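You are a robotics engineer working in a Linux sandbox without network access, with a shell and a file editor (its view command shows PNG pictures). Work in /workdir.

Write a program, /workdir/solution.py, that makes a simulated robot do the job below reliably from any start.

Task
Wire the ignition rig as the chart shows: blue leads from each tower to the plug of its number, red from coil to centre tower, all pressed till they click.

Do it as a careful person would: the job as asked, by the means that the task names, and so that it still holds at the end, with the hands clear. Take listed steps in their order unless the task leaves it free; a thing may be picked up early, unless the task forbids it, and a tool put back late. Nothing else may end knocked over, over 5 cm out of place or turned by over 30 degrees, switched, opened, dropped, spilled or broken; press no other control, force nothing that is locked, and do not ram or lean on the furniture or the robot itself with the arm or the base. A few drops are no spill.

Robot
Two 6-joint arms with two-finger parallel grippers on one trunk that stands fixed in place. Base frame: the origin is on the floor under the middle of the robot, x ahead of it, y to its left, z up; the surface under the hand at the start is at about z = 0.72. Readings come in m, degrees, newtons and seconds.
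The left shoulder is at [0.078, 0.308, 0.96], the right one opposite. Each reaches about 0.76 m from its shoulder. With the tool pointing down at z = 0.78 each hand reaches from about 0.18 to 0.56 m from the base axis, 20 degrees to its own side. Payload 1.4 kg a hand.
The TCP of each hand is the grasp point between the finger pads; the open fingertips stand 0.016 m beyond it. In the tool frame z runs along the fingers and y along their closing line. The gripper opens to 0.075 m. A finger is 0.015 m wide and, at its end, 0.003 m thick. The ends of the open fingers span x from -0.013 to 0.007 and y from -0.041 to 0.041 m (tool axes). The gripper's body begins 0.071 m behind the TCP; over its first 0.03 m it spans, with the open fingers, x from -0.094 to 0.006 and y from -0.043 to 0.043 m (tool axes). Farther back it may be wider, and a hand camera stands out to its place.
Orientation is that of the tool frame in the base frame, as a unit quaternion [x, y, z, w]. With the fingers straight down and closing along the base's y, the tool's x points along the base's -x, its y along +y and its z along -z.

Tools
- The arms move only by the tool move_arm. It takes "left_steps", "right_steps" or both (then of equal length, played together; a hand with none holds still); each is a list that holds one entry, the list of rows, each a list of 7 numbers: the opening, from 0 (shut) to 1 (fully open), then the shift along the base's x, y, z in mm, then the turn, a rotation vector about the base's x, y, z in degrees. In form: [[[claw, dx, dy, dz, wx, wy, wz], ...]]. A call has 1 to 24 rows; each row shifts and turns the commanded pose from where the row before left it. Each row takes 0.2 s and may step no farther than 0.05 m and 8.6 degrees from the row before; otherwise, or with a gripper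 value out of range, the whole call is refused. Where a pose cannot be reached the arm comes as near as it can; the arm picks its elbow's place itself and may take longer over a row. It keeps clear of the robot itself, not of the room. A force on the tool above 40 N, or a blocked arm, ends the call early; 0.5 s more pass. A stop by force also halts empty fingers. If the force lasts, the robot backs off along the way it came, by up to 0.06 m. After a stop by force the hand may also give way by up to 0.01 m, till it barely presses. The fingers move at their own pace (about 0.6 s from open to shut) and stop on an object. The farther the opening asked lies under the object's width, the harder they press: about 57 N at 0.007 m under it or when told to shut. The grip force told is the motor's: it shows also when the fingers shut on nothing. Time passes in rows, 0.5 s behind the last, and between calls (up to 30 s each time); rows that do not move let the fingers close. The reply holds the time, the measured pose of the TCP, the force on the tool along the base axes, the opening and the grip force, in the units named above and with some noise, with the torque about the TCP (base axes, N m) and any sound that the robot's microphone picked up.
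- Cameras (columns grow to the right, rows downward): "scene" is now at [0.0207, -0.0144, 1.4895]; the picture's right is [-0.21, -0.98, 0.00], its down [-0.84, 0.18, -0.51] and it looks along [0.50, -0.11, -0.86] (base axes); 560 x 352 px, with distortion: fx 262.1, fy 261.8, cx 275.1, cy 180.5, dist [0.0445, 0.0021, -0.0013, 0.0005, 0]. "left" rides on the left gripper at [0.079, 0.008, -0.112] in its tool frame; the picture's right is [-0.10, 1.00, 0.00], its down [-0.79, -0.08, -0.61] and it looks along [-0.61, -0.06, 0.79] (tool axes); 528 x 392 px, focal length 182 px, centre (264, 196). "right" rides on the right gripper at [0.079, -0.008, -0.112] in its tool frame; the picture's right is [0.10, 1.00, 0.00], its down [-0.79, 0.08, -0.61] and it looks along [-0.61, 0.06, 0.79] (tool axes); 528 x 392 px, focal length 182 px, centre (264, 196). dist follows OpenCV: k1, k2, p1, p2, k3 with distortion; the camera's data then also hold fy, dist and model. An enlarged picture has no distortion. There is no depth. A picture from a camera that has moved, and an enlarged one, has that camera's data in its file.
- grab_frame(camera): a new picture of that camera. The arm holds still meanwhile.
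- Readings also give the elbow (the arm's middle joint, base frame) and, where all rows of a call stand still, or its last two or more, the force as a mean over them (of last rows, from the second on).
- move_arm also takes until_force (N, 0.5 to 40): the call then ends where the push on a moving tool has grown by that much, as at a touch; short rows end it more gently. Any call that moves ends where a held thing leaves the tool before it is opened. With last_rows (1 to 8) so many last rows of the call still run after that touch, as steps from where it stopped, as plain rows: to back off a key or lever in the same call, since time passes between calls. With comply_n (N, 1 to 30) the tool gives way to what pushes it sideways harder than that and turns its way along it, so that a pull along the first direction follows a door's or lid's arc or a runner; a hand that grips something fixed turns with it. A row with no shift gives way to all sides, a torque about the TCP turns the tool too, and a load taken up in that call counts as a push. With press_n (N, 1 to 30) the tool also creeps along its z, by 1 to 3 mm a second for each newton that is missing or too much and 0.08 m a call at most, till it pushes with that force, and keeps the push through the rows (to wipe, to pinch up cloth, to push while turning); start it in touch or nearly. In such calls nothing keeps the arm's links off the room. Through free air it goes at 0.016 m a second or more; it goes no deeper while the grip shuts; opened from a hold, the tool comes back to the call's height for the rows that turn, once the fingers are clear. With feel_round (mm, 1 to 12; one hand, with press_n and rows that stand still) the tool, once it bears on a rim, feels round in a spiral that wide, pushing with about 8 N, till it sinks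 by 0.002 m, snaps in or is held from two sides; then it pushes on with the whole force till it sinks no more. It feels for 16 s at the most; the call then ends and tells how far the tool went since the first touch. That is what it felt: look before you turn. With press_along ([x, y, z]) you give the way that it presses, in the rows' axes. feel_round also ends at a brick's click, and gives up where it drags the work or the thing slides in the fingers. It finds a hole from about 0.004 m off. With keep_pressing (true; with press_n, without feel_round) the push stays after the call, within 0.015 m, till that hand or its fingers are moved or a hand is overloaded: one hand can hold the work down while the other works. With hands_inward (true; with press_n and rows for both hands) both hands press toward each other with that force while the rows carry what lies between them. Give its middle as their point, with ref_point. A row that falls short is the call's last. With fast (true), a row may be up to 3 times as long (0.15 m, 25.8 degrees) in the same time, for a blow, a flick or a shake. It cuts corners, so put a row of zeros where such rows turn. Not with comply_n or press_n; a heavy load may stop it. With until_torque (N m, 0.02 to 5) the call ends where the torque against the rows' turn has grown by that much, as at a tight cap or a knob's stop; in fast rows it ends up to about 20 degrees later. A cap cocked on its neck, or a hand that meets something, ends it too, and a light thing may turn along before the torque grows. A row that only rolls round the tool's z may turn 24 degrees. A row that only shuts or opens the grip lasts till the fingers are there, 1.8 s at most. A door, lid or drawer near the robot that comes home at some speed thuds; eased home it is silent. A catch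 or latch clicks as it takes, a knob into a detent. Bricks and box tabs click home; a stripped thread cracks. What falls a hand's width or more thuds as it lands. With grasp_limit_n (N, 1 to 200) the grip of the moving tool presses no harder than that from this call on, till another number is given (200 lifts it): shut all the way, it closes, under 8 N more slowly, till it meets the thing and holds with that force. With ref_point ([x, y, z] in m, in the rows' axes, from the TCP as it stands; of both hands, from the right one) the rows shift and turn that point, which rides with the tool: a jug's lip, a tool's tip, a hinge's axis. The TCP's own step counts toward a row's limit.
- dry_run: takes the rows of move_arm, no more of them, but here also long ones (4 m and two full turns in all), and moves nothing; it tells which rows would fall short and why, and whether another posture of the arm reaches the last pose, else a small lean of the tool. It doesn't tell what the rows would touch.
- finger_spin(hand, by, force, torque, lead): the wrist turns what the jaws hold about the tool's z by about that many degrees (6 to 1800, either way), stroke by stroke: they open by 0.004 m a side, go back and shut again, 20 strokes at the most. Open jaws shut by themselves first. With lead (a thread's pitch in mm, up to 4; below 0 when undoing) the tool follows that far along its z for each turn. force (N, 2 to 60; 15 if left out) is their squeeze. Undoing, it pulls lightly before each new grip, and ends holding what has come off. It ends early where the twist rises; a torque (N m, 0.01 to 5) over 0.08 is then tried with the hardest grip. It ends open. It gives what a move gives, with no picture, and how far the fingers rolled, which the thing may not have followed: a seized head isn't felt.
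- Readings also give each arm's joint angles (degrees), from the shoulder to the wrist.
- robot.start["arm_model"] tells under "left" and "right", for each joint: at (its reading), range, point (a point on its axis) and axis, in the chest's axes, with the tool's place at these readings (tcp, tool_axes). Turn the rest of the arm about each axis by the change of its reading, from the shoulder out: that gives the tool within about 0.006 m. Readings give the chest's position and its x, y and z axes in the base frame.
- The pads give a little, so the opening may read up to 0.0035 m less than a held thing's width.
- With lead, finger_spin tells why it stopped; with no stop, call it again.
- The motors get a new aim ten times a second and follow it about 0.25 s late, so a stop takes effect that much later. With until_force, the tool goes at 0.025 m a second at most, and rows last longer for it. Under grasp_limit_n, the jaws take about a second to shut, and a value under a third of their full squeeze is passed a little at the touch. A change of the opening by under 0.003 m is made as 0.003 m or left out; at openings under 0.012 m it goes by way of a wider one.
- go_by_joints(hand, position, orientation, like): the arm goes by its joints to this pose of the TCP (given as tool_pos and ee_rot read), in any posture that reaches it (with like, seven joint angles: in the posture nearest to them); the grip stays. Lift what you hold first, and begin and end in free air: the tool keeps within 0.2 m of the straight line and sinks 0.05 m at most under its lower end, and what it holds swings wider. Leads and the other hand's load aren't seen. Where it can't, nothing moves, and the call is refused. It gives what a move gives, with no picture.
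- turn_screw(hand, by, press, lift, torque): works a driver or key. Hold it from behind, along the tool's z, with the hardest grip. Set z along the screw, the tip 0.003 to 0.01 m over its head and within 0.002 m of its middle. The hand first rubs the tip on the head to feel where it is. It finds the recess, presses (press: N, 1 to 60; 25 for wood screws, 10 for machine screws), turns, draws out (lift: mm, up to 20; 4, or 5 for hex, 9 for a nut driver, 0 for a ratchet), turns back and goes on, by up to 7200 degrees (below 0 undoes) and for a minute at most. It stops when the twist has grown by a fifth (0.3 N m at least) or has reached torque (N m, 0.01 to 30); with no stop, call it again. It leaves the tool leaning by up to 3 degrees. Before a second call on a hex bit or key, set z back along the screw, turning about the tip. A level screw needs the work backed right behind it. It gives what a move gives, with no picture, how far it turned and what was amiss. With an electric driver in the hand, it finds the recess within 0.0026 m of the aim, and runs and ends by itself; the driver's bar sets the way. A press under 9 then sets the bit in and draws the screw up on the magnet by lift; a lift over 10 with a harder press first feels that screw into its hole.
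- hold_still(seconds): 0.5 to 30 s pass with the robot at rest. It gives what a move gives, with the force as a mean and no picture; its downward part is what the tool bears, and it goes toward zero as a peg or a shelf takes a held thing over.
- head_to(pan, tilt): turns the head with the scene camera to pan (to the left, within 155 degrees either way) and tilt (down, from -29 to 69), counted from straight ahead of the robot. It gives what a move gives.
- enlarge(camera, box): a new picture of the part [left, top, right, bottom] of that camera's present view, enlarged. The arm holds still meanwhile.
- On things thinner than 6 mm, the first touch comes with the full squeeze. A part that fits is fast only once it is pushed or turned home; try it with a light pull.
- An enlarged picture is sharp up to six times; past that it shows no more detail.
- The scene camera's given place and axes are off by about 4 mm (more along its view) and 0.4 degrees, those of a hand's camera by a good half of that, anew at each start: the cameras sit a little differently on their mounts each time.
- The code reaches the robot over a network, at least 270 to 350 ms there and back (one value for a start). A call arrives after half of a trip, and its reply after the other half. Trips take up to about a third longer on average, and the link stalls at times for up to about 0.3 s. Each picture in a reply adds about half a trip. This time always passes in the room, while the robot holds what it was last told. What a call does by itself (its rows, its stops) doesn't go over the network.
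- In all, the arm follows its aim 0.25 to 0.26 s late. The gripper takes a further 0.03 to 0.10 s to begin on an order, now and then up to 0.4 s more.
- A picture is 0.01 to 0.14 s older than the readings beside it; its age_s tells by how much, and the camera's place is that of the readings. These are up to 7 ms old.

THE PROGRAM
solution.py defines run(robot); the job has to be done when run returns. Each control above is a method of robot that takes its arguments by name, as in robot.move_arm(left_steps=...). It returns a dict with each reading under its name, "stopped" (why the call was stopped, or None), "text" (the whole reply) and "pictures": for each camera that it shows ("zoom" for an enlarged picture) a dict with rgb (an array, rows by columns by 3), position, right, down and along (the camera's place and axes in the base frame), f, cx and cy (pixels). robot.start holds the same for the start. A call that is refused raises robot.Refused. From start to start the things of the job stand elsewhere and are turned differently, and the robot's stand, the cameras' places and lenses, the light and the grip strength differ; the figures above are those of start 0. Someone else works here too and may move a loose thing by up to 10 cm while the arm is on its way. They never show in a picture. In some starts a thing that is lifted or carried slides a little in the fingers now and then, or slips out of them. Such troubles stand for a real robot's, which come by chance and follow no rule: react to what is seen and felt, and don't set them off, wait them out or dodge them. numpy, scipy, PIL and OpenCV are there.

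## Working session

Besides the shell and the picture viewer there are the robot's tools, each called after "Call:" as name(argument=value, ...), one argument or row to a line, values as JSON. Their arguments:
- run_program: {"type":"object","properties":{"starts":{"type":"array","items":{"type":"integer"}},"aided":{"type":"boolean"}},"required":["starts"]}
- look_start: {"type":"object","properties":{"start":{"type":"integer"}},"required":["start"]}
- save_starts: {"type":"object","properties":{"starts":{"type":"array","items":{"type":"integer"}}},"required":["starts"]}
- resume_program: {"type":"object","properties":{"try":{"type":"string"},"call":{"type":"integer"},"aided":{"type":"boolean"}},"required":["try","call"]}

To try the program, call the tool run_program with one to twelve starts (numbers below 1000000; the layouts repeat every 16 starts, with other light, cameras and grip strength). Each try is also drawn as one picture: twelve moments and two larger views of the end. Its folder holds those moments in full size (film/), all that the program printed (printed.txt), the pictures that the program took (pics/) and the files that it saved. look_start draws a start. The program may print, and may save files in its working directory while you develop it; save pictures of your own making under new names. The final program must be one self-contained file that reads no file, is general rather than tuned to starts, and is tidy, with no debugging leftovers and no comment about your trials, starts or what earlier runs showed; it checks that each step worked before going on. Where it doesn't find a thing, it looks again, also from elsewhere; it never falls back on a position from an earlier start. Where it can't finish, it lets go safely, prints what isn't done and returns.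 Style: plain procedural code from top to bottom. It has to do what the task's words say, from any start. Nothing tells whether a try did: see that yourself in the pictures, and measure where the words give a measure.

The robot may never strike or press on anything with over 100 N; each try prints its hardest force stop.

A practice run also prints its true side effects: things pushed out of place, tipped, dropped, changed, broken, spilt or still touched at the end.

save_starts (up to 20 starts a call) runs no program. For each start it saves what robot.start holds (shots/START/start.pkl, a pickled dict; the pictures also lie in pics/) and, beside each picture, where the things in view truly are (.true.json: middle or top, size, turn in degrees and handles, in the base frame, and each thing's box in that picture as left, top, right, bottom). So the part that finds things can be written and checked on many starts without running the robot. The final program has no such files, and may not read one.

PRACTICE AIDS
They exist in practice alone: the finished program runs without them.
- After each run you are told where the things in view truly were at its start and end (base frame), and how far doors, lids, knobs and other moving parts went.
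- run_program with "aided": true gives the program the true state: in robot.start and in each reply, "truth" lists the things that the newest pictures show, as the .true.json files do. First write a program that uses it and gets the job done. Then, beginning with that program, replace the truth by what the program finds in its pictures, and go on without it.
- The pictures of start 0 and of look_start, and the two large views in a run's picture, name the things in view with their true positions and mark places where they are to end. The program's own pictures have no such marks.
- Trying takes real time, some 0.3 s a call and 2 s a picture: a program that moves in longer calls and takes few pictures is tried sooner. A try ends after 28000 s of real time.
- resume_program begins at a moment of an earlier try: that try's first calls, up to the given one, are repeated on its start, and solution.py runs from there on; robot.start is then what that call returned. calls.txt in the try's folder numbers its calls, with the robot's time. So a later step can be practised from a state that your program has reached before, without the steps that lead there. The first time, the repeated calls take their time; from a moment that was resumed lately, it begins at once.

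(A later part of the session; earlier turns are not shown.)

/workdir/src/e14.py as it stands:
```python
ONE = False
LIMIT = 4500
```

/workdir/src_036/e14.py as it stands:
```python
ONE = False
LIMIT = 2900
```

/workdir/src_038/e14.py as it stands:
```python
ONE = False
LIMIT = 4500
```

```bash
cd /workdir && ./mk.sh src/p[1-9]_*.py src/dev_tail.py src/e14.py; python3 chk.py; cat src/dev_tail.py; cat lib.py
```

```text
unused globals ['_', 'os', 'restore', 'savelog', 'sys']
S unset set() S unread set()

# ================= development only
import pickle, os, time, sys, glob
np.set_printoptions(precision=4, suppress=True, linewidth=200)
_call = call
LIMIT = 1e9
class Enough(Exception): pass
DEV = SimpleNamespace(n=0, log=[], t0=time.process_time())
def call(name, **arguments):
    if S.last['time_s'] > LIMIT: say('TIME'); raise Enough()
    r = _call(name, **arguments); DEV.n += 1
    if r.get('stopped'): say('STOP', r['stopped'].split('hand)')[-1][:70])
    known = ('left', 'right', 'time_s', 'chest', 'head', 'stopped', 'text', 'pictures', 'truth')
    extra = {a: b for a, b in r.items() if not a.startswith(known + ('stops so',)) and 'times' not in a and a != 'taken'}
    if extra: say(str(extra)[:200])
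    if r.get('stopped') and 'blocked' in r['stopped']: keep('blocked')
    return r
def say(*a):
    import re
    t = re.sub(r'np\.\w+\(([^)]*)\)', r'\1', ' '.join(str(x) for x in a)).replace("'", '')
    print('[%d %.0fs cpu%.0f]' % (DEV.n, S.last['time_s'], time.process_time() - DEV.t0), t, flush=True, file=open('log.txt', 'a'))
def checkpoint(tag='', **more):
    d = {k: v for k, v in vars(S).items() if k != 'robot'}; d['last'] = {a: b for a, b in S.last.items() if a != 'pictures'}
    pickle.dump((d, more), open('ck_%04d%s.pkl' % (DEV.n, tag), 'wb')); say('checkpoint', tag)
def restore(robot, path):
    d, more = pickle.load(open(glob.glob('/workdir/runs/' + path + '*.pkl')[0], 'rb')); vars(S).update(d); S.robot = robot
    DEV.n = int(path.split('ck_')[1][:4])
    return more
def savelog(): pickle.dump(DEV.log, open('log.pkl', 'wb'))
def auto(robot):
    for f in sorted(glob.glob('/workdir/runs/*/ck_*.pkl'), reverse=True):
        d, more = pickle.load(open(f, 'rb'))
        if abs(d['last']['time_s'] - robot.start['time_s']) < 3 and all(np.allclose(d['last'][h + '_tool_pos'], robot.start[h + '_tool_pos'], atol=6e-4) for h in SIDE):
            S.pops = S.stops = S.tangles = 0; S.plans = {}; S.unclicked = []; S.seen_before = S.in_the_way = np.zeros((0, 3)); vars(S).update(d); S.robot = robot; take_readings(robot.start); DEV.n = int(f.split('ck_')[1][:4]); print('restored', f)
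            return more
    raise RuntimeError('no checkpoint')
def keep(tag, *things):
    def strip(x):
        if isinstance(x, (list, tuple)): return type(x)(strip(y) for y in x)
        if isinstance(x, SimpleNamespace): return SimpleNamespace(**{k: v for k, v in vars(x).items() if k != 'colours'})
        return x
    st = {k: v for k, v in vars(S).items() if k not in ('robot', 'scene', 'hand_view', 'plans')}; st['last'] = {a: b for a, b in S.last.items() if a != 'pictures'}
    pickle.dump((strip(things), st), open('keep_%04d_%s.pkl' % (DEV.n, tag), 'wb'))
def F(h): return np.array(S.last.get(h + '_mean force', S.last[h + '_force']))
def guarded(f, default=None):
    def g(*a):
        import traceback
        try: return f(*a)
        except Enough: raise
        except Exception:
            say('CRASH', traceback.format_exc()[-900:]); DEV.crashes = getattr(DEV, 'crashes', 0) + 1
            if DEV.crashes > 3: raise Enough()
            return default
    return g
wire, clear_sockets, next_job, press_loose, drag_aside = guarded(wire), guarded(clear_sockets), guarded(next_job), guarded(press_loose), guarded(drag_aside)
_run = run
def run(robot):
    try:
        if robot.start['time_s'] > 1:
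            more = auto(robot)
            wire(more['names'], colour_at(more['names'][0]))
            if not ONE: clear_sockets(); wire_all()
            rest(*SIDE)
        else: _run(robot)
    except Enough: pass
    print('plugged', len(S.plugged), 'time', int(S.last['time_s']), 'calls', DEV.n)
ONE = False
import pickle,glob,json,sys,time,os
for _f in sorted(glob.glob('/workdir/src/p[1-9]_*.py')): exec(compile(open(_f).read(),_f,'exec'))
np.set_printoptions(precision=4,suppress=True,linewidth=200)
def state(path):
    d,more=pickle.load(open(glob.glob('/workdir/runs/'+path+'*.pkl')[0],'rb')); take_readings(d['last']); vars(S).update(d); return more
def pic(f,cam):
    f=glob.glob('/workdir/runs/'+f+'*.png')[0]
    c=json.load(open(f[:-4]+'.json')); c['rgb']=cv2.imread(f)[...,::-1].copy(); return make_view(cam,c)
def draw_boot(view,T,k=2,half=0.04,size=400,im=None):
    pts,nr,sh=boot_outline(unit(T[:3,3]-view.T[:3,3])@T[:3,:3])
    c=project(view,T[:3,3]); k=size/(2*half*view.f/depth(view,T[:3,3]))
    M=np.array([[k,0,size/2-k*c[0]],[0,k,size/2-k*c[1]]])
    im=cv2.warpAffine(view.rgb,M,(size,size),flags=cv2.INTER_CUBIC)
    im=(255*(im/255.)**0.7).astype(np.uint8)
    for p,cl in zip(project(view,carry(T,pts[sh])),OUTLINE_COLOUR[sh]):
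        u=M@np.r_[p,1]; cv2.circle(im,(int(u[0]*8),int(u[1]*8)),9,[(0,255,0),(255,0,255),(255,255,0)][cl],-1,cv2.LINE_AA,3)
    return im
def sheet(ims,cols,out='/workdir/v/a.png',labels=None):
    h=max(i.shape[0] for i in ims); w=max(i.shape[1] for i in ims); rows=-(-len(ims)//cols)
    M=np.zeros((rows*h,cols*w,3),np.uint8)
    for n,i in enumerate(ims):
        i=i.copy()
        if labels: cv2.putText(i,str(labels[n]),(3,14),0,0.45,(255,255,0),1,cv2.LINE_AA)
        M[n//cols*h:n//cols*h+i.shape[0],n%cols*w:n%cols*w+i.shape[1]]=i
    cv2.imwrite(out,M[...,::-1])
PAL=[(255,255,0),(0,255,0),(255,0,255),(0,255,255),(255,128,0),(255,255,255),(128,255,128),(255,128,128),(0,0,0)]
def draw_lines(view,lines):
    im=view.rgb.copy()
    for n,l in enumerate(lines):
        u=project(view,l); cv2.polylines(im,[(u*8).astype(np.int32)],False,PAL[n%9],1,cv2.LINE_AA,3)
        for e in (0,-1): cv2.circle(im,tuple(u[e].astype(int)),3,PAL[n%9],1)
        cv2.putText(im,'%d'%(len(l)*6-6),tuple(u[len(u)//2].astype(int)+3),0,0.4,PAL[n%9],1,cv2.LINE_AA)
    return im
def F(h): return np.array(S.last[h+"_force"])
def kept(f):
    things,st=pickle.load(open(f,'rb')); take_readings(st['last']); vars(S).update(st); return things
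def keep(*a): pass
def say(*a):
    if os.environ.get("SAY"): print(*a)
```

```bash
cd /workdir && cp -r src src_039 && cat src/p6_pick.py src/p7_plan.py
```

```text
# ---------------------------------------------------------------- picking a lead up by its cable

PICK_OPENING = 0.018
PATCH = np.array([0.2, 0.15])  # half the sides of a patch of the bench that is searched at once
FINGERTIPS = np.array([[x, y * (PICK_OPENING / 2 + 0.001), 0.016] for x in (-0.007, 0.005) for y in (-1, 1)])


def backed(T, distance):
    """The tool's pose drawn back along its fingers."""
    return shifted(T, -np.asarray(distance)[..., None] * T[..., :3, 2])


def holds_cable(hand):
    return 0.0025 < opening(hand) < 0.0075


def pinch_poses(line):
    """Ways to pinch a cable, as tool poses, their places on the line and their costs."""
    k, sign, tilt, lean = (a.ravel() for a in np.meshgrid(
        np.arange(2, len(line) - 2), (1, -1), np.radians([-20, 0, 15, 30, 42]), np.radians([-36, -18, 0, 18, 36])))
    along = unit(line[k + 2] - line[k - 2])
    T = frame(-UP, sign[:, None] * along, line[k]) @ pose(turn(0, lean) @ turn(1, -tilt), np.zeros(3))
    T = T @ pose(np.eye(3), [0.001, 0, -0.007])
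    sunk = np.maximum(-0.0035 - bench_distance(carry(T, FINGERTIPS)).min(-1), 0) / -T[:, 2, 2]
    beside = bench_distance(carry(backed(T, sunk), FINGERTIPS * [1, 1.1, 1]) + 0.008 * UP).min(-1)
    cost = 0.6 * tilt ** 2 + 2.2 * lean ** 2 + 3 * along[:, 2] ** 2 + 60 * sunk + 500 * np.maximum(0.004 - beside, 0) + 2 * (beside < 0)
    good = (sunk < 0.0085) & (np.abs(along[:, 2]) < 0.75)
    return backed(T, sunk)[good], k[good], cost[good]


def best_pinch(line, others, place_costs):
    """The cheapest way to pinch a cable without meeting the others: its cost, the hand and the pose."""
    T, k, cost = pinch_poses(line)
    local = carry(inverse(T), np.vstack([line] + others))
    near = box_distance(np.abs(local[..., 0] + 0.002) - 0.008, np.abs(local[..., 1]) - PICK_OPENING / 2 - 0.003, local[..., 2] - 0.016)
    near[:, :len(line)][np.abs(np.arange(len(line)) - k[:, None]) < 8] = 1
    cost = cost + place_costs[k] + 250 * np.maximum(0.012 - near.min(1), 0)
    cost = cost + 1.5 * sum(norm(line[k] - place) < 0.025 for place in S.missed)
    best = (np.inf, None, None)
    for hand in SIDE:
        q, above = joints_for(hand, T), joints_for(hand, backed(T, 0.055))
        room = np.minimum(np.minimum(joint_room(hand, q), joint_room(hand, above)), q[:, 2] - 0.4)
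        index = np.flatnonzero(room > 0.05)
        total = cost[index] + 2 * np.maximum(0.25 - room[index], 0)
        index, total = index[np.argsort(total)[:400]], np.sort(total)[:400]
        if len(index):
            gaps = room_gaps(hand, q[index], PICK_OPENING)
            body, fingers = gaps[:, 2 * len(FINGER_BALLS):].min(1), gaps[:, :2 * len(FINGER_BALLS)].min(1)
            shanks = gaps[:, :2 * len(FINGER_BALLS)][:, np.tile(FINGER_BALLS[:, 2] < 0, 2)].min(1)
            total = (total + 60 * np.maximum(0.025 - body, 0) + 400 * np.maximum(0.005 - shanks, 0)
                     + 99 * ((body < 0.008) | (fingers < -0.006)))
            total = total + 40 * np.maximum(0.015 - strand_gap(hand, q[index], PICK_OPENING), 0)
            if total.min() < best[0]:
                best = (total.min(), hand, T[index[total.argmin()]])
    return best


def boot_places(line):
    """About where the boots lie that a traced cable ends in."""
    return np.array([line[end] + 0.02 * unit(line[end] - line[near]) for end, near in ((0, 2), (-1, -3))])


def cover_cost(other, line):
    """How likely another cable is to come along with a lead: it may lie across it, over its boots, or under its pins."""
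    apart, to_boots = denser(other)[:, None] - line, denser(other)[:, None] - boot_places(line)
    crossing = norm(apart[..., :2]) < 0.005
    return max(1.0 + 5.0 * (apart[crossing][:, 2].max() > 0.003) if crossing.any() else 0,
               2.8 * ((norm(to_boots[..., :2]) < 0.022) & (to_boots[..., 2] > 0.002)).any())


def on_rig(points):
    """From 0 to 1, how likely it is that plugged cables will come to lie over the points."""
    x, y, _ = np.moveaxis(to_rig(points), -1, 0)
    return np.clip(1 - box_distance(np.abs(x - 0.02) - 0.14, np.abs(y) - 0.14, -1.0) / 0.04, 0, 1)


def reached_by(names, points):
    """Whether points are so near to the plugged ends of a lead that its cable may pass through them."""
    ends = [carry(S.plugged[name], TAIL_END - [0.02, 0, 0]) for name in names if name in S.plugged]
    return sum(norm(points - end) for end in ends) < CABLE_LENGTH - 0.03 if ends else np.zeros(points.shape[:-1], bool)


def within_reach(points, colour):
    """Whether the cable of any plugged lead of a colour may pass through the points."""
    return np.any([reached_by(names, points) for names, kind in JOBS if kind == colour], 0)


def is_plugged(line):
    tails = [carry(B, TAIL_END) for B in S.plugged.values()]
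    if any(norm(line - tail).min() < 0.015 for tail in tails):
        return True
    return len(S.strands) > 0 and np.mean(cKDTree(S.strands).query(line)[0] < 0.006) > 0.5


def pinch_cable(pick):
    """Pinch a cable, after a close look at where it lies now, and lift it a little. Gives whether the hand has it."""
    hand, T = pick.hand, pick.pose
    rest(OTHER[hand])
    S.claw[hand] = PICK_OPENING
    if not travel({hand: joints_for(hand, backed(T, 0.055))}):
        return False
    glide({hand: backed(T, 0.035)})
    settle(hand, backed(T, 0.035), tolerance=0.002)
    points = pick.cables[norm(pick.cables - T[:3, 3]) < 0.04]
    view = look(hand, points, 0.02)
    steps = np.arange(-0.01, 0.0101, 0.001)
    shifts = (steps[:, None, None] * T[:3, 1] + steps[::2, None] * T[:3, 0]).reshape(-1, 3)
    score = cable_score([view], [ridge(view, pick.colour)], points + shifts[:, None]).clip(-0.2).mean(1)
    k = (score - 2000 * dot(shifts, shifts)).argmax()
    if score[k] > 0.3:
        T = shifted(T, shifts[k] * [1, 1, 0])
        settle(hand, backed(T, 0.02), tolerance=0.0015)
        glide({hand: T}, 0.04, until_force=20)
        set_grip(hand, 0.0)
        if holds_cable(hand):
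            glide({hand: shifted(T, pick.lift * UP)}, 0.04)
        if holds_cable(hand):
            return True
        set_grip(hand, PICK_OPENING)
    S.missed.append(T[:3, 3])
    glide({hand: backed(T, 0.055)})
    return False


def lifting_costs(line, others):
    """For each point of a loose cable, how poor a place it is to lift the lead by."""
    from_end = STEP * np.minimum(np.arange(len(line)), np.arange(len(line))[::-1])
    off_place = np.abs(from_end - 0.04) if S.tangles % 3 == 2 else np.maximum(0.11 - from_end, 0)  # a hook that is lifted first sheds its load
    boots = np.vstack([boot_places(other) for other in [line] + others])
    return (450 * np.minimum(off_place, 0.11) ** 2 + 60 * np.maximum(0.04 - norm(line[:, None] - boots).min(1), 0)
            + 99 * (norm(line[:, None] - S.strands) < 0.009).any(1))


def pick_options(found, colour_costs, region):
    """The ways to pick up one of the traced cables within a region, for the colours that are wanted."""
    options = []
    for colour, colour_cost in colour_costs.items():
        for line in found[colour]:
            others = [other for lines in found.values() for other in lines if other is not line]
            doubtful = within_reach(line, colour)
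            surely_loose = np.sum(~doubtful) > 9
            if len(line) <= (10 if colour == "blue" else 22) or (not surely_loose and is_plugged(line)):
                continue
            cost, hand, T = best_pinch(line, others, lifting_costs(line, others) + 99 * ~region(line) + 2.0 * doubtful)
            cost += colour_cost + sum(cover_cost(other, line) for other in others) + 12 * max(0.27 - STEP * len(line), 0)
            cost += 1.5 * S.tangles * S.random.random() - 7.5 * (norm(line[:, None, :2] - S.in_the_way[:, :2]) < 0.045).any()
            if surely_loose:
                cost -= 1.2 * on_rig(line).max() + 3.2 * on_rig(line).mean()
            else:
                cost += 10 + 5 * sum(norm(line - place).min() < 0.015 for place in S.missed)
            if cost < 50:
                options.append(SimpleNamespace(cost=cost, hand=hand, pose=T, colour=colour, line=line, lift=0.03,
                                               cables=np.vstack(found[colour])))
    return options


def options_around(centre, colour_costs):
    """Look at a patch of the bench. Gives the ways to pick up a lead there."""
    looker = min(SIDE, key=lambda hand: norm(centre[:2] - [0.06, 0.3 * SIDE[hand]]))
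    views = survey(looker, centre, PATCH)

    def in_patch(points):
        return (np.abs(points[..., :2] - centre[:2]) < PATCH + 0.03).all(-1) & (points[..., 2] > TABLE_Z) & (points[..., 2] < 0.9)

    found = {colour: trace_cables(views, colour, in_patch) for colour in COLOURS}
    options = pick_options(found, colour_costs, in_patch)
    keep('pick', views, found, options)
    say('options', to_rig(centre)[:2].round(2), [(o.colour[0], round(o.cost, 1)) for o in options])
    return options


def unexplained_cable(view, colour, known):
    """The places on the bench before which a scene picture shows other cable than the known one, and whether it may be plugged."""
    pixels = loose_pixels(view, colour, known)
    pixels = pixels[bench_distance(at_height(view, pixels, TABLE_Z + 0.01)) > -0.04]
    doubtful = np.any([within_reach(at_height(view, pixels, z), colour) for z in np.arange(0.73, 0.9, 0.02)], 0)
    return at_height(view, pixels, TABLE_Z + 0.01), doubtful


def patch_to_search(colour_costs, side, searched):
    """The middle of the least searched patch with the most loose cable, above all on the rig and on one side of it."""
    rest(*SIDE)
    view = look("scene", carry(rig_pose(), [[x, y, TABLE_Z] for x in (-0.2, 0.35) for y in (-0.4, 0.45)]), 0.0)
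    seen = {colour: unexplained_cable(view, colour, S.strands) for colour in COLOURS}
    S.loose = np.vstack([places[~doubtful | ~on_rig(places).astype(bool)] for places, doubtful in seen.values()])
    S.seen_before = np.vstack([unexplained_cable(view, colour, S.strands[:0])[0] for colour in COLOURS])
    keep('patch', view, seen)
    if len(S.in_the_way) and not searched:
        return np.r_[S.in_the_way[:, :2].mean(0), TABLE_Z + 0.005]
    centres = np.array([(x, y) for x in np.arange(-0.04, 0.2, 0.03) for y in np.arange(-0.26, 0.29, 0.03)])
    amount = 30 * np.abs(centres[:, 1])
    for colour, cost in colour_costs.items():
        places, doubtful = seen[colour]
        spots = to_rig(places)[:, :2]
        weight = np.where(doubtful, 0.1, 1 + 8 * on_rig(places) * (not searched) + (spots[:, 1] * side > 0)) * np.exp(-0.5 * cost)
        amount = amount + np.exp(-(((spots - centres[:, None]) / (0.8 * PATCH)) ** 4).sum(-1)) @ weight
    for place in searched:
        amount = amount * (1 - 0.85 * np.exp(-(norm((centres - to_rig(place)[:2]) / [0.3, 0.2])) ** 2))
    return carry(rig_pose(), np.r_[centres[amount.argmax()], TABLE_Z + 0.005])


def fetch(colour_costs, side):
    """Pick up the loose lead that is easiest to get; the longer the search, the worse a one will do. Gives the pick, or None."""
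    searched, options = [], []
    for good_enough in (3.3, 8, 9, 14, 20, 50, 50, 50):
        searched.append(patch_to_search(colour_costs, side, searched))
        options += options_around(searched[-1], colour_costs)
        pick = min(options, key=lambda option: option.cost, default=None)
        if pick and pick.cost < good_enough:
            say('pick', pick.hand, pick.colour, round(pick.cost, 1), to_rig(pick.pose[:3, 3]).round(2))
            if pinch_cable(pick):
                S.in_the_way = np.zeros((0, 3))
                S.loose = S.loose[cKDTree(pick.line[:, :2]).query(S.loose[:, :2])[0] > 0.012]
                return pick
            say('pick missed')
            searched, options = searched[:-2], []
    return None


# ---------------------------------------------------------------- planning how the boots go in
# A grip is the tool's pose in the frame of the boot whose tail it holds.

GRIP_POINT = np.array([-0.0165, 0.0, -0.0045])
RELEASE_OPENING = 0.02
STIFFNESS = np.array([300.0, 300.0, 300.0, 11.0, 10.0, 9.0])  # of the joints, N m per radian
HEADINGS = np.radians(np.arange(-180, 180, 10))
LEANS, TILTS = (a.ravel() for a in np.meshgrid(np.radians(np.r_[-160:-60:20, -60:61:10, 80:181:20]), np.radians([-15, 0, 10, 20, 30])))
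REGRIP_COST = 4.0
PAD = pose(np.eye(3), [-0.001, 0.0, 0.006])  # where the tail lies between the fingers
GRIPS = (pose(turn(0, LEANS) @ turn(1, -TILTS), GRIP_POINT - np.outer(0.003 * np.abs(TILTS) + 0.0017 * np.abs(np.sin(LEANS)), [1, 0, 0]))
         @ inverse(PAD))


def seated(name, angle):
    """Pose of a boot that is home in a socket, with its tail heading that way."""
    return frame(-UP, -heading(np.asarray(angle, float)), socket_place(name) + BARREL_BASE * UP)


def yielding(hand, q, point):
    """How far the joints must be aimed beyond q for each newton that a point of the tool is to push along x, y and z."""
    T = forward(hand, q[..., None, :] + 1e-4 * np.eye(7, 6))
    places = dot(T[..., :3, :3], point[..., None, None, :]) + T[..., :3, 3]
    return (places[..., :6, :] - places[..., 6:, :]) / 1e-4 / STIFFNESS[:, None]


def pressing_costs(hand, T, point, width):
    """How awkward it is for a hand to press down with a point of its tool at the poses T."""
    q, point = joints_for(hand, T), np.broadcast_to(point, T.shape[:-2] + (3,))
    room = np.minimum(joint_room(hand, q), joint_room(hand, joints_for(hand, shifted(T, 0.04 * UP))))
    room = np.minimum(np.minimum(room, joint_room(hand, q - 25 * yielding(hand, q, point)[..., 2]) + 0.05), np.nan_to_num(q[..., 2]) - 0.38)
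    good, cost = room > 0.06, np.full(room.shape, 99.0)
    if good.any():
        gaps = room_gaps(hand, q[good], width)
        body, fingers = gaps[:, 2 * len(FINGER_BALLS):].min(1), gaps[:, :2 * len(FINGER_BALLS)].min(1)
        strut = unit(point[good] + TCP_FROM_WRIST + [0, 0, 0.04])
        cost[good] = (12 * np.maximum(0.3 - room[good], 0) ** 2 + 12 * np.maximum(1.05 - q[good][:, 2], 0) ** 2
                      + 2.5 * (1 + dot(T[good][:, 2, :3], strut))
                      + 100 * np.maximum(0.025 - body, 0) + 250 * np.maximum(0.004 - fingers, 0)
                      + 99 * ((body < 0.006) | (fingers < -0.002))
                      + 25 * np.maximum(0.008 - strand_gap(hand, q[good], width), 0))
    return cost


def seating_costs(hand, name, grips):
    """For each grip and heading of the tail, how awkward it is for the hand to put a boot into a socket."""
    boots = seated(name, HEADINGS)
    slant = np.arccos(unit(PIN_TIP - (grips @ mount(hand))[:, :3, 3])[:, 2:])  # seen from straight above, the boot hides its pin
    return (pressing_costs(hand, boots @ grips[:, None], carry(inverse(grips), PIN_TIP)[:, None], RELEASE_OPENING)
            + 80 * np.maximum(0.6 - slant, 0) ** 2 + 15 * np.maximum(slant - 0.95, 0) ** 2)


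def tail_costs(name):
    """For each heading, how near the tail of a boot in a socket comes to the things about it."""
    gap = bench_distance(carry(seated(name, HEADINGS), TAIL_END - np.outer([0, 0.009, 0.018, 0.027], [1, 0, 0]))).min(1)
    return 120 * np.maximum(0.014 - gap, 0) + 30 * (gap < 0.008)


def loop_shapes(names):
    """For each pair of tail headings, the curve that a lead's cable would roughly take, seen from above."""
    ways = heading(HEADINGS)[:, :2]
    a, b = (socket_place(name)[:2] - TAIL_END[0] * ways for name in names)
    t = np.linspace(0, 1, 25)[:, None]
    chord = (1 - t) ** 2 * (1 + 2 * t) * a[:, None, None] + t ** 2 * (3 - 2 * t) * b[:, None]
    bulge = t * (1 - t) ** 2 * ways[:, None, None] + t ** 2 * (1 - t) * ways[:, None]
    size = np.full(chord.shape[:2] + (1, 1), 0.3)
    for _ in range(8):
        length = norm(np.diff(chord + size * bulge, axis=2)).sum(2)
        size = np.clip(size + 1.5 * (0.87 * CABLE_LENGTH - length)[..., None, None], 0.05, 1.2)
    return chord + size * bulge


def loop_costs(names):
    """For each pair of tail headings, how sharply the cable bends and how near it comes to free sockets and loose leads."""
    curves = loop_shapes(names)
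    steps = np.diff(curves, axis=2)
    bends = np.arccos(np.clip(dot(unit(steps[:, :, 1:]), unit(steps[:, :, :-1])), -1, 1))
    cost = 0.004 * np.minimum(bends ** 2 / np.maximum(norm(steps[:, :, 1:]), 0.008), 150).sum(2)
    cost = cost + tail_costs(names[0])[:, None] + tail_costs(names[1])
    for name in SOCKETS:
        if name not in S.plugged:
            part = {names[0]: slice(8, None), names[1]: slice(-8)}.get(name, slice(None))
            nearest = norm(curves[:, :, part] - socket_place(name)[:2]).min(2)
            cost = cost + 2.0 * np.exp(-(nearest / 0.028) ** 2)
    loose = S.loose[np.abs(to_rig(S.loose)[:, 1]) > 0.16, :2]
    return cost + 0.2 * np.exp(-(cKDTree(loose).query(curves)[0] / 0.02) ** 2).sum(2).clip(max=5)


def make_plan(names, colour):
    """Costs of all the ways to put in one lead, for both ways to share its sockets out between the hands.

    What has failed before with this lead is remembered.
    """
    plan = S.plans.setdefault(names, SimpleNamespace(
        names=names, colour=colour, shares=[dict(zip(SIDE, pair)) for pair in (names, names[::-1])],
        failed={name: np.zeros(len(HEADINGS)) for name in names}, clearings=0, given_up=0, regrips=0, covered=0, barred=0))
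    plan.seating = {hand: np.array([seating_costs(hand, share[hand], GRIPS) for share in plan.shares]) for hand in SIDE}
    loop, leftward = loop_costs(names), socket_place(names[1])[1] - socket_place(names[0])[1]
    plan.loop = np.array([loop + 10 * max(leftward, 0), loop.T + 10 * max(-leftward, 0)])
    return plan


def off_heading(angle):
    """How far each of the headings is from an angle."""
    return np.abs((HEADINGS - angle + np.pi) % (2 * np.pi) - np.pi)


def tail_heading(B):
    return np.arctan2(-B[1, 0], -B[0, 0])


def hand_costs(plan, hand):
    """For each share and heading of the tail, the cost of a hand's part: with the grip that it has, and with a new one."""
    costs = np.full((2, 2, len(HEADINGS)), 99.0)
    for k, share in enumerate(plan.shares):
        name = share[hand]
        if name in S.plugged:
            costs[0, k] *= (off_heading(tail_heading(S.plugged[name])) > 0.09) | (hand in S.held)
            continue
        if hand in S.held:
            costs[0, k] = plan.failed[name] + seating_costs(hand, name, inverse(S.held[hand])[None])[0]
        again = (REGRIP_COST + 1.5 * plan.regrips) * (hand in S.held)
        costs[1, k] = 0.5 * plan.failed[name] + plan.seating[hand][k].min(0) + again
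    return costs


def heading_costs(plan):
    """Cost for each share and each pair of tail headings (left, right)."""
    return plan.loop + hand_costs(plan, "left").min(0)[:, :, None] + hand_costs(plan, "right").min(0)[:, None]


def best_seating(plan):
    """The cheapest way to go on: its cost, and for each hand the socket, the tail's heading and whether it must grip anew."""
    cost = heading_costs(plan)
    k, *ways = index = np.unravel_index(cost.argmin(), cost.shape)
    return SimpleNamespace(cost=cost.min(), index=index, sockets=plan.shares[k], angles=dict(zip(SIDE, HEADINGS[ways])),
                           anew=[hand for hand, way in zip(SIDE, ways) if hand in S.held and hand_costs(plan, hand)[:, k, way].argmin()])


def grip_costs(plan, hand, most=REGRIP_COST):
    """For each of the grips that a hand may take, how much more than the best one it costs to go on with."""
    own = hand_costs(plan, hand)
    others = heading_costs(plan).min(2 if hand == "left" else 1) - own.min(0) + own[1] - plan.seating[hand].min(1)
    cost = (plan.seating[hand] + others[:, None]).min((0, 2)).reshape(len(set(TILTS)), -1)
    cost = np.minimum(cost - cost.min(), most)
    cost = (0.5 * cost + 0.5 * ndimage.uniform_filter(cost, 3, mode="nearest")).ravel() + 2 * (TILTS - 0.2) ** 2
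    cost = cost + 0.7 * np.maximum(np.abs(LEANS) - 1.3, 0)
    return cost - cost.min()
```

```bash
cd /workdir && cat src/p9_wire.py src/p9_tail.py
```

```text
# ---------------------------------------------------------------- the job

TIME_ALLOWED = 7000.0  # seconds, after which the robot gives up


def colour_at(name):
    return "red" if name in ("coil", "centre tower") else "blue"


def open_jobs():
    return [(names, colour) for names, colour in JOBS if not all(name in S.plugged for name in names)]


def time_left():
    return S.last["time_s"] - S.robot.start["time_s"] < TIME_ALLOWED


def inspect():
    """Look the rig over and strike off the sockets that are seen to be empty.

    Gives the pictures, the cable that leaves each plugged boot, and the free sockets over which a cable lies.
    """
    hand = max(SIDE, key=lambda hand: SIDE[hand] * rig_pose()[1, 3])
    rest(*SIDE)
    views = survey(hand, carry(rig_pose(), [0.02, 0.0, 0.79]), [0.2, 0.2])
    ridges = {colour: [ridge(view, colour) for view in views] for colour in COLOURS}
    for name, B in list(S.plugged.items()):
        holes = sorted(find_hole(view, socket_place(name), 0.004)[1] for view in views)
        say('   holes', name, np.round(holes, 2)) if holes[-1] > 0.3 else 0
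        if holes[-1] > 0.55 or sum(holes[-2:]) > 0.7:
            say('EMPTY', name)
            del S.plugged[name]
            S.pops = max(S.pops - 1, 0)
        else:
            options = seated(name, tail_heading(B) + np.radians(np.arange(-45, 46, 5)))
            S.plugged[name] = likely_boots(views, colour_at(name), options, 1)[0]
    lines = {}
    for names, colour in JOBS:
        for name in set(names) & set(S.plugged):
            line = trace_from_boot(views, ridges[colour], S.plugged[name])
            lines[name] = line[:np.r_[reached_by(names, line[1:]), False].argmin() + 1]
    S.strands = np.vstack([np.zeros((0, 3)), *lines.values()])
    covered = []
    for name in [name for name in SOCKETS if name not in S.plugged]:
        shares = [cable_over(view, socket_place(name)) for view in views]
        if min(shares) > 0.15 or (max(shares) > 0.1 and any(passing(line, socket_place(name)) < COVERING for line in lines.values())):
            covered.append(name)
            say('   cover', name, np.round(shares, 2))
    keep('rig', views, lines)
    say('inspect', [6 * len(l) - 6 for l in lines.values()], covered, {n[0] + n[-1]: int(np.degrees(tail_heading(B))) for n, B in S.plugged.items()})
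    return views, lines, covered


def clear_sockets():
    """Look the rig over, and get the plugged cables off the sockets that are still free."""
    for attempt in range(7):
        views, lines, covered = inspect()
        if not covered or not S.plugged or attempt == 6:
            return
        choice = choose_swivel(lines, covered)
        if (choice is None or attempt % 2 == 0) and drag_aside(views, covered[attempt // 2 % len(covered)]):
            continue
        if choice:
            swivel(*choice)
        elif attempt >= 2:
            return


def press_again(name):
    """Press a boot that was left in a socket. Gives whether that has settled it, by a click or by its being gone."""
    B = S.plugged.pop(name)
    hand = min(SIDE, key=lambda hand: pressing_pose(hand, name, B)[0])
    rest(*SIDE)
    clicked = press_home(hand, name, colour_at(name), B)
    if clicked is not None:
        S.plugged[name] = B
    return clicked is not False


def press_loose():
    """After a pop that nothing explains, press the boots till the loose one has clicked; one that will not click is drawn out."""
    for name in list(S.plugged)[::-1]:
        if S.pops > 0:
            S.pops -= press_again(name)
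    S.pops = 0
    S.unclicked = [name for name in S.unclicked if name in S.plugged and not press_again(name) and not press_again(name)]
    if S.unclicked:
        unplug(S.unclicked[0])
        S.unclicked = [name for name in S.unclicked if name in S.plugged]


def raise_lead(hand):
    """Lift the lead that a hand holds and hold it up. Gives False where it is caught on something."""
    if not hoist(hand):
        return False
    present(hand, -S.held[hand][:3, 0] if hand in S.held else np.zeros(3))
    return True


def mend_grip(hand, plan, anchor):
    """Change a grip with which a boot cannot be seated; where that has not helped, put the lead down."""
    plan.regrips = (plan.regrips + 1) % 4
    plan.failed = {name: 0.6 * cost for name, cost in plan.failed.items()}
    if plan.regrips == 0:
        put_down(hand, anchor)
    elif anchor is None and tool(hand)[2, 3] < 1.15 and not raise_lead(hand):
        let_go(hand, TAKE_OPENING)
    else:
        regrip(hand, plan, anchor)


def cable_holder():
    """The hand that holds a lead up, by a boot or by its cable, or None."""
    return next(iter(S.held), None) or next((hand for hand in SIDE if holds_cable(hand)), None)


def free_hands(names):
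    """Put down the lead that the hands hold for a pair of sockets."""
    for hand in list(S.held)[1:]:
        let_go(hand, TAKE_OPENING, STAND_OFF)
    if cable_holder():
        put_down(cable_holder(), next((S.plugged[name] for name in names if name in S.plugged), None))


def wire(names, colour):
    """Put in a lead that is held or half plugged, going on from whatever state a mishap leaves, until the hands are free."""
    plan = make_plan(names, colour)
    plan.barred = 0
    for _ in range(20):
        for hand in [hand for hand in S.held if not holds_boot(hand)]:
            say('lost', hand, opening(hand))
            let_go(hand, TAKE_OPENING)
        home = [name for name in names if name in S.plugged]
        checkpoint(names=names)
        if len(home) == 2 or not (home or cable_holder()) or not time_left() or (plan.barred >= 3 and len(S.plugged) > 1):
            break
        if len(S.held) == 1 and best_seating(plan).anew:
            mend_grip(cable_holder(), plan, S.plugged[home[0]] if home else None)
        elif len(home) + len(S.held) == 2:
            seat_boot(plan)
        elif home:
            unplug(home[0])
        else:
            holder = cable_holder()
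            trouble = "lost" if tool(holder)[2, 3] < 1.15 and not raise_lead(holder) else take_boot(holder, plan)
            say('take', trouble)
            if trouble == "lost":
                let_go(holder, TAKE_OPENING)
            elif trouble:
                lay_down(holder)
    free_hands(names)


def next_job():
    """The lead to go on with: one that is half plugged, or else the next of the colour that a hand could pick up. Or None."""
    jobs = open_jobs()
    begun = [job for job in jobs if any(name in S.plugged for name in job[0])]
    if begun:
        return begun[0]
    (_, socket), first_colour = jobs[0]
    pick = fetch({colour: 3.5 * (colour != first_colour) for _, colour in jobs}, SOCKETS[socket][1])
    return pick and next(job for job in jobs if job[1] == pick.colour)


def wire_all():
    fruitless = 0
    while open_jobs() and time_left() and fruitless < 3:
        job, before = next_job(), (list(S.plugged), S.stops, S.pops)
        say('JOB', job)
        if job:
            wire(*job)
        fruitless = 0 if job else fruitless + 1
        if job not in open_jobs():
            S.missed, S.tangles = [], 0
        if not job or S.plans[job[0]].barred or before != (list(S.plugged), S.stops, S.pops):
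            clear_sockets()
            press_loose()


def set_up(robot):
    begin(robot)
    rest(*SIDE)
    if not find_rig():
        return False
    find_chart()
    choose_rests()
    calibrated = []
    for hand in SIDE:
        calibrated.append(calibrate_arm(hand) or calibrate_arm(hand))
        rest(hand)
    say('set up', calibrated, S.calibration[:4], np.round(S.chart, 3))
    return all(calibrated)


def run(robot):
    try:
        if set_up(robot):
            wire_all()
        else:
            print("The rig could not be found and measured.")
    except robot.Refused as refusal:
        print("The robot refused a call:", refusal)
        free_hands(open_jobs()[0][0] if len(S.plugged) % 2 else ())
    rest(*SIDE)
    for names, colour in open_jobs():
        print("Not done: the %s lead from %s to %s." % (colour, *names))
    for name in S.unclicked:
        print("Not done: the boot in %s has not clicked home." % name)


# ---------------------------------------------------------------- turning or drawing out a boot that is in its socket

SWIVELS = np.radians([-80, -60, -40, 40, 60, 80])
COVERING = 0.0115


def arc_costs(costs, start, change):
    """For each grip, the highest of the costs on the way from a heading of the tail through a change of it."""
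    return costs[:, off_heading(start + change / 2) < abs(change) / 2 + 0.09].max(1)


def go_to_tail(hands, name, B, change):
    """Bring one of the hands near the tail of a boot that is in a socket. Gives that hand and its grip, or None."""
    costs = {}
    for hand in hands:
        costs[hand] = arc_costs(seating_costs(hand, name, GRIPS), tail_heading(B), change) + S.random.uniform(0, 0.7, len(GRIPS))
        for distance in (0.0, 0.04) if OTHER[hand] in S.held else ():
            q = np.nan_to_num(joints_for(hand, backed(B @ GRIPS, distance)))
            costs[hand] += 80 * np.maximum(0.035 - arms_gap(hand, q, RELEASE_OPENING, joints(OTHER[hand]), 0.01), 0)
    hand = min(hands, key=lambda hand: costs[hand].min())
    grip, S.claw[hand] = GRIPS[costs[hand].argmin()], RELEASE_OPENING
    if OTHER[hand] not in S.held:
        rest(OTHER[hand])
    return (hand, grip) if costs[hand].min() < 50 and travel({hand: joints_for(hand, backed(B @ grip, 0.04))}) else None


def take_tail(hands, name, B, change=0.0):
    """Grip a boot that is in a socket by its tail, which may have swung round. Gives the hand that holds it, or None."""
    colour = colour_at(name)
    for attempt in range(3):
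        hand, grip = go_to_tail(hands, name, B, change) or (None, None)
        if hand is None:
            continue
        views = boot_views(hand, B, 0.025)
        seen = likely_boots(views, colour, B @ pose(turn(2, HEADINGS), np.zeros(3)), 1)[0]
        swung, B = norm(rotvec(seen[:3, :3] @ B[:3, :3].T)), seen
        keep('hand', views, B); say('   swung %.0f' % np.degrees(swung))
        if swung > 0.4 and attempt < 2:
            continue
        for distance in (0.025, 0.012, 0.0):
            spread = np.array([0.003, 0.003, 0.002, 0.02, 0.02, 0.15])
            B, shares, _ = fit_boot(boot_views(hand, B, 0.018), colour, B, spread, spread)
            say('   seated', shares.round(2))
            glide({hand: backed(B @ grip, distance)}, 0.04)
            settle(hand, backed(B @ grip, distance), tolerance=0.0015)
        set_grip(hand, 0.0)
        say('closed', opening(hand))
        if holds_boot(hand):
            S.held[hand] = inverse(tool(hand)) @ B
            return hand
        let_go(hand, RELEASE_OPENING)
    return None


def draw_out(hands, name, B):
    """Take a boot out of a socket. Gives whether it came."""
    for _ in range(2):
        hand, pops = take_tail(hands, name, B), S.pops
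        if hand and pull_out(hand, name):
            S.pops = max(pops, S.pops - 1)
            measure_grip(hand, colour_at(name), 0.002)
            return True
        if hand:
            let_go(hand, RELEASE_OPENING)
    return False


def unplug(name):
    """Take a seated boot out again."""
    B = S.plugged.pop(name)
    if not draw_out(list(SIDE), name, B):
        S.plugged[name] = B


def passing(line, place):
    """How narrowly a cable passes over a place; where it lies lower or much higher, it counts as farther off."""
    apart = denser(line) - place
    height = apart[:, 2]
    return (norm(apart[:, :2]) + np.maximum(np.maximum(0.15 * height, -2 * height), height - 0.025)).min()


def choose_swivel(lines, covered):
    """Which boot to turn, and by what angle, so that its cable comes off the covered sockets. Gives None where none will do."""
    free = [socket_place(name) for name in SOCKETS if name not in S.plugged]
    best = (1.5, None)
    for name, line in lines.items():
        if min(passing(line, socket_place(other)) for other in covered) > COVERING:
            continue
        B, arm = S.plugged.pop(name), line - socket_place(name)
        tail = tail_costs(name)
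        costs = np.vstack([seating_costs(hand, name, GRIPS) for hand in SIDE]) + tail - tail[off_heading(tail_heading(B)).argmin()]
        S.plugged[name] = B
        along = np.maximum(1 - STEP * np.arange(len(line))[:, None] / CABLE_LENGTH, 0) ** 2
        nearness = [sum(np.exp(-(passing(line + along * (arm @ turn(2, -change) - arm), place) / 0.02) ** 2) for place in free)
                    for change in np.r_[0, SWIVELS]]
        for change, near in zip(SWIVELS, nearness[1:]):
            cost = (4 * (near - nearness[0]) + 0.2 * arc_costs(costs, tail_heading(B), change).min() + 0.3 * abs(change)
                    + S.random.uniform(0, 0.5))
            say('   swivel?', name, np.degrees(change).round(), 'near %.2f -> %.2f cost %.1f' % (nearness[0], near, cost))
            best = min(best, (cost, (name, change)), key=lambda option: option[0])
    return best[1]


def swivel(name, change):
    """Turn a seated boot in its socket."""
    B = S.plugged.pop(name)
    hand = take_tail(list(SIDE), name, B, change)
    if hand:
        now = tool(hand) @ S.held[hand]
        turns = turn(2, change * eased(int(abs(change) / 0.05)))
        path = as_read(hand, joints_for(hand, pose(turns @ now[:3, :3], now[:3, 3] - 0.001 * UP) @ inverse(S.held[hand])))
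        path = path[np.cumsum(np.isnan(path).any((1, 2))) == 0]
        say('   before', F(hand).round(), S.last[hand + '_torque'])
        stopped = len(path) and play({hand: path}, until_torque=0.8)
        B = seated(name, tail_heading(tool(hand) @ S.held[hand]))
        say('SWIVEL', name, hand, np.degrees([tail_heading(now), change, tail_heading(B)]).round(), stopped, F(hand).round(), S.last[hand + '_torque'], opening(hand))
        let_go(hand, RELEASE_OPENING)
    S.plugged[name] = B


def drag_aside(views, name):
    """Pinch the cable that lies over a socket and draw it off to one side. Gives whether that could be done."""
    place = socket_place(name)

    def near(points):
        return (norm(points[..., :2] - place[:2]) < 0.06) & (np.abs(points[..., 2] - place[2]) < 0.04)

    found = [(colour, line) for colour in {colour_at(plugged) for plugged in S.plugged} for line in trace_cables(views, colour, near)]
    colour, line = min(found, key=lambda cable: passing(cable[1], place), default=(None, None))
    say('drag', name, [(c[0], len(l), round(passing(l, place), 3)) for c, l in found])
    if line is None or passing(line, place) > 1.3 * COVERING:
        return False
    apart = norm(line - place)
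    cost, hand, T = best_pinch(line, [other for _, other in found if other is not line], 60 * apart + 99 * (apart > 0.055))
    keep('drag', views, found, T)
    if cost > 50:
        return False
    k = np.clip(apart.argmin(), 2, len(line) - 3)
    across = unit(np.cross(line[k + 2] - line[k - 2], UP))
    aside = np.outer([-0.055, -0.045, -0.035, -0.025, 0.025, 0.035, 0.045, 0.055], across)
    shifts = (aside[:, None] + np.outer([-0.015, -0.005, 0.005, 0.015], UP)).reshape(-1, 3)
    moved = line + shifts[:, None] * np.exp(-(norm(line - T[:3, 3]) / 0.07) ** 2)[:, None]
    free = np.array([socket_place(other) for other in SOCKETS if other not in S.plugged])
    q, awkward = posture_costs(hand, shifted(T, shifts))
    costs = (awkward + 600 * np.maximum(0.004 - room_gaps(hand, q, PICK_OPENING).min(1), 0) + 30 * shifts[:, 2]
             + 3 * np.exp(-(norm(moved[:, :, None, :2] - free[:, :2]).min(1) / 0.025) ** 2).sum(1)
             + S.random.uniform(0, 1.0) * np.sign(shifts @ across) * S.random.choice([-1, 1]))
    shift = shifts[costs.argmin()]
    say('   drag', hand, 'cost %.1f %.1f' % (cost, costs.min()), ((T[:3, 3] - place) * 1000).round(), (shift * 1000).round())
    if not pinch_cable(SimpleNamespace(hand=hand, pose=T, colour=colour, lift=0.01, cables=np.vstack([l for c, l in found if c == colour]))):
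        return False
    T = tool(hand)
    if not glide({hand: shifted(T, shift * [1, 1, 0] + max(shift[2] - 0.005, 0) * UP)}, 0.04, until_force=18):
        glide({hand: shifted(T, shift - 0.01 * UP)}, 0.04, until_force=15)
    say('   dragged', ((tool(hand) - T)[:3, 3] * 1000).round(), opening(hand))
    let_go(hand, PICK_OPENING)
    return True
```

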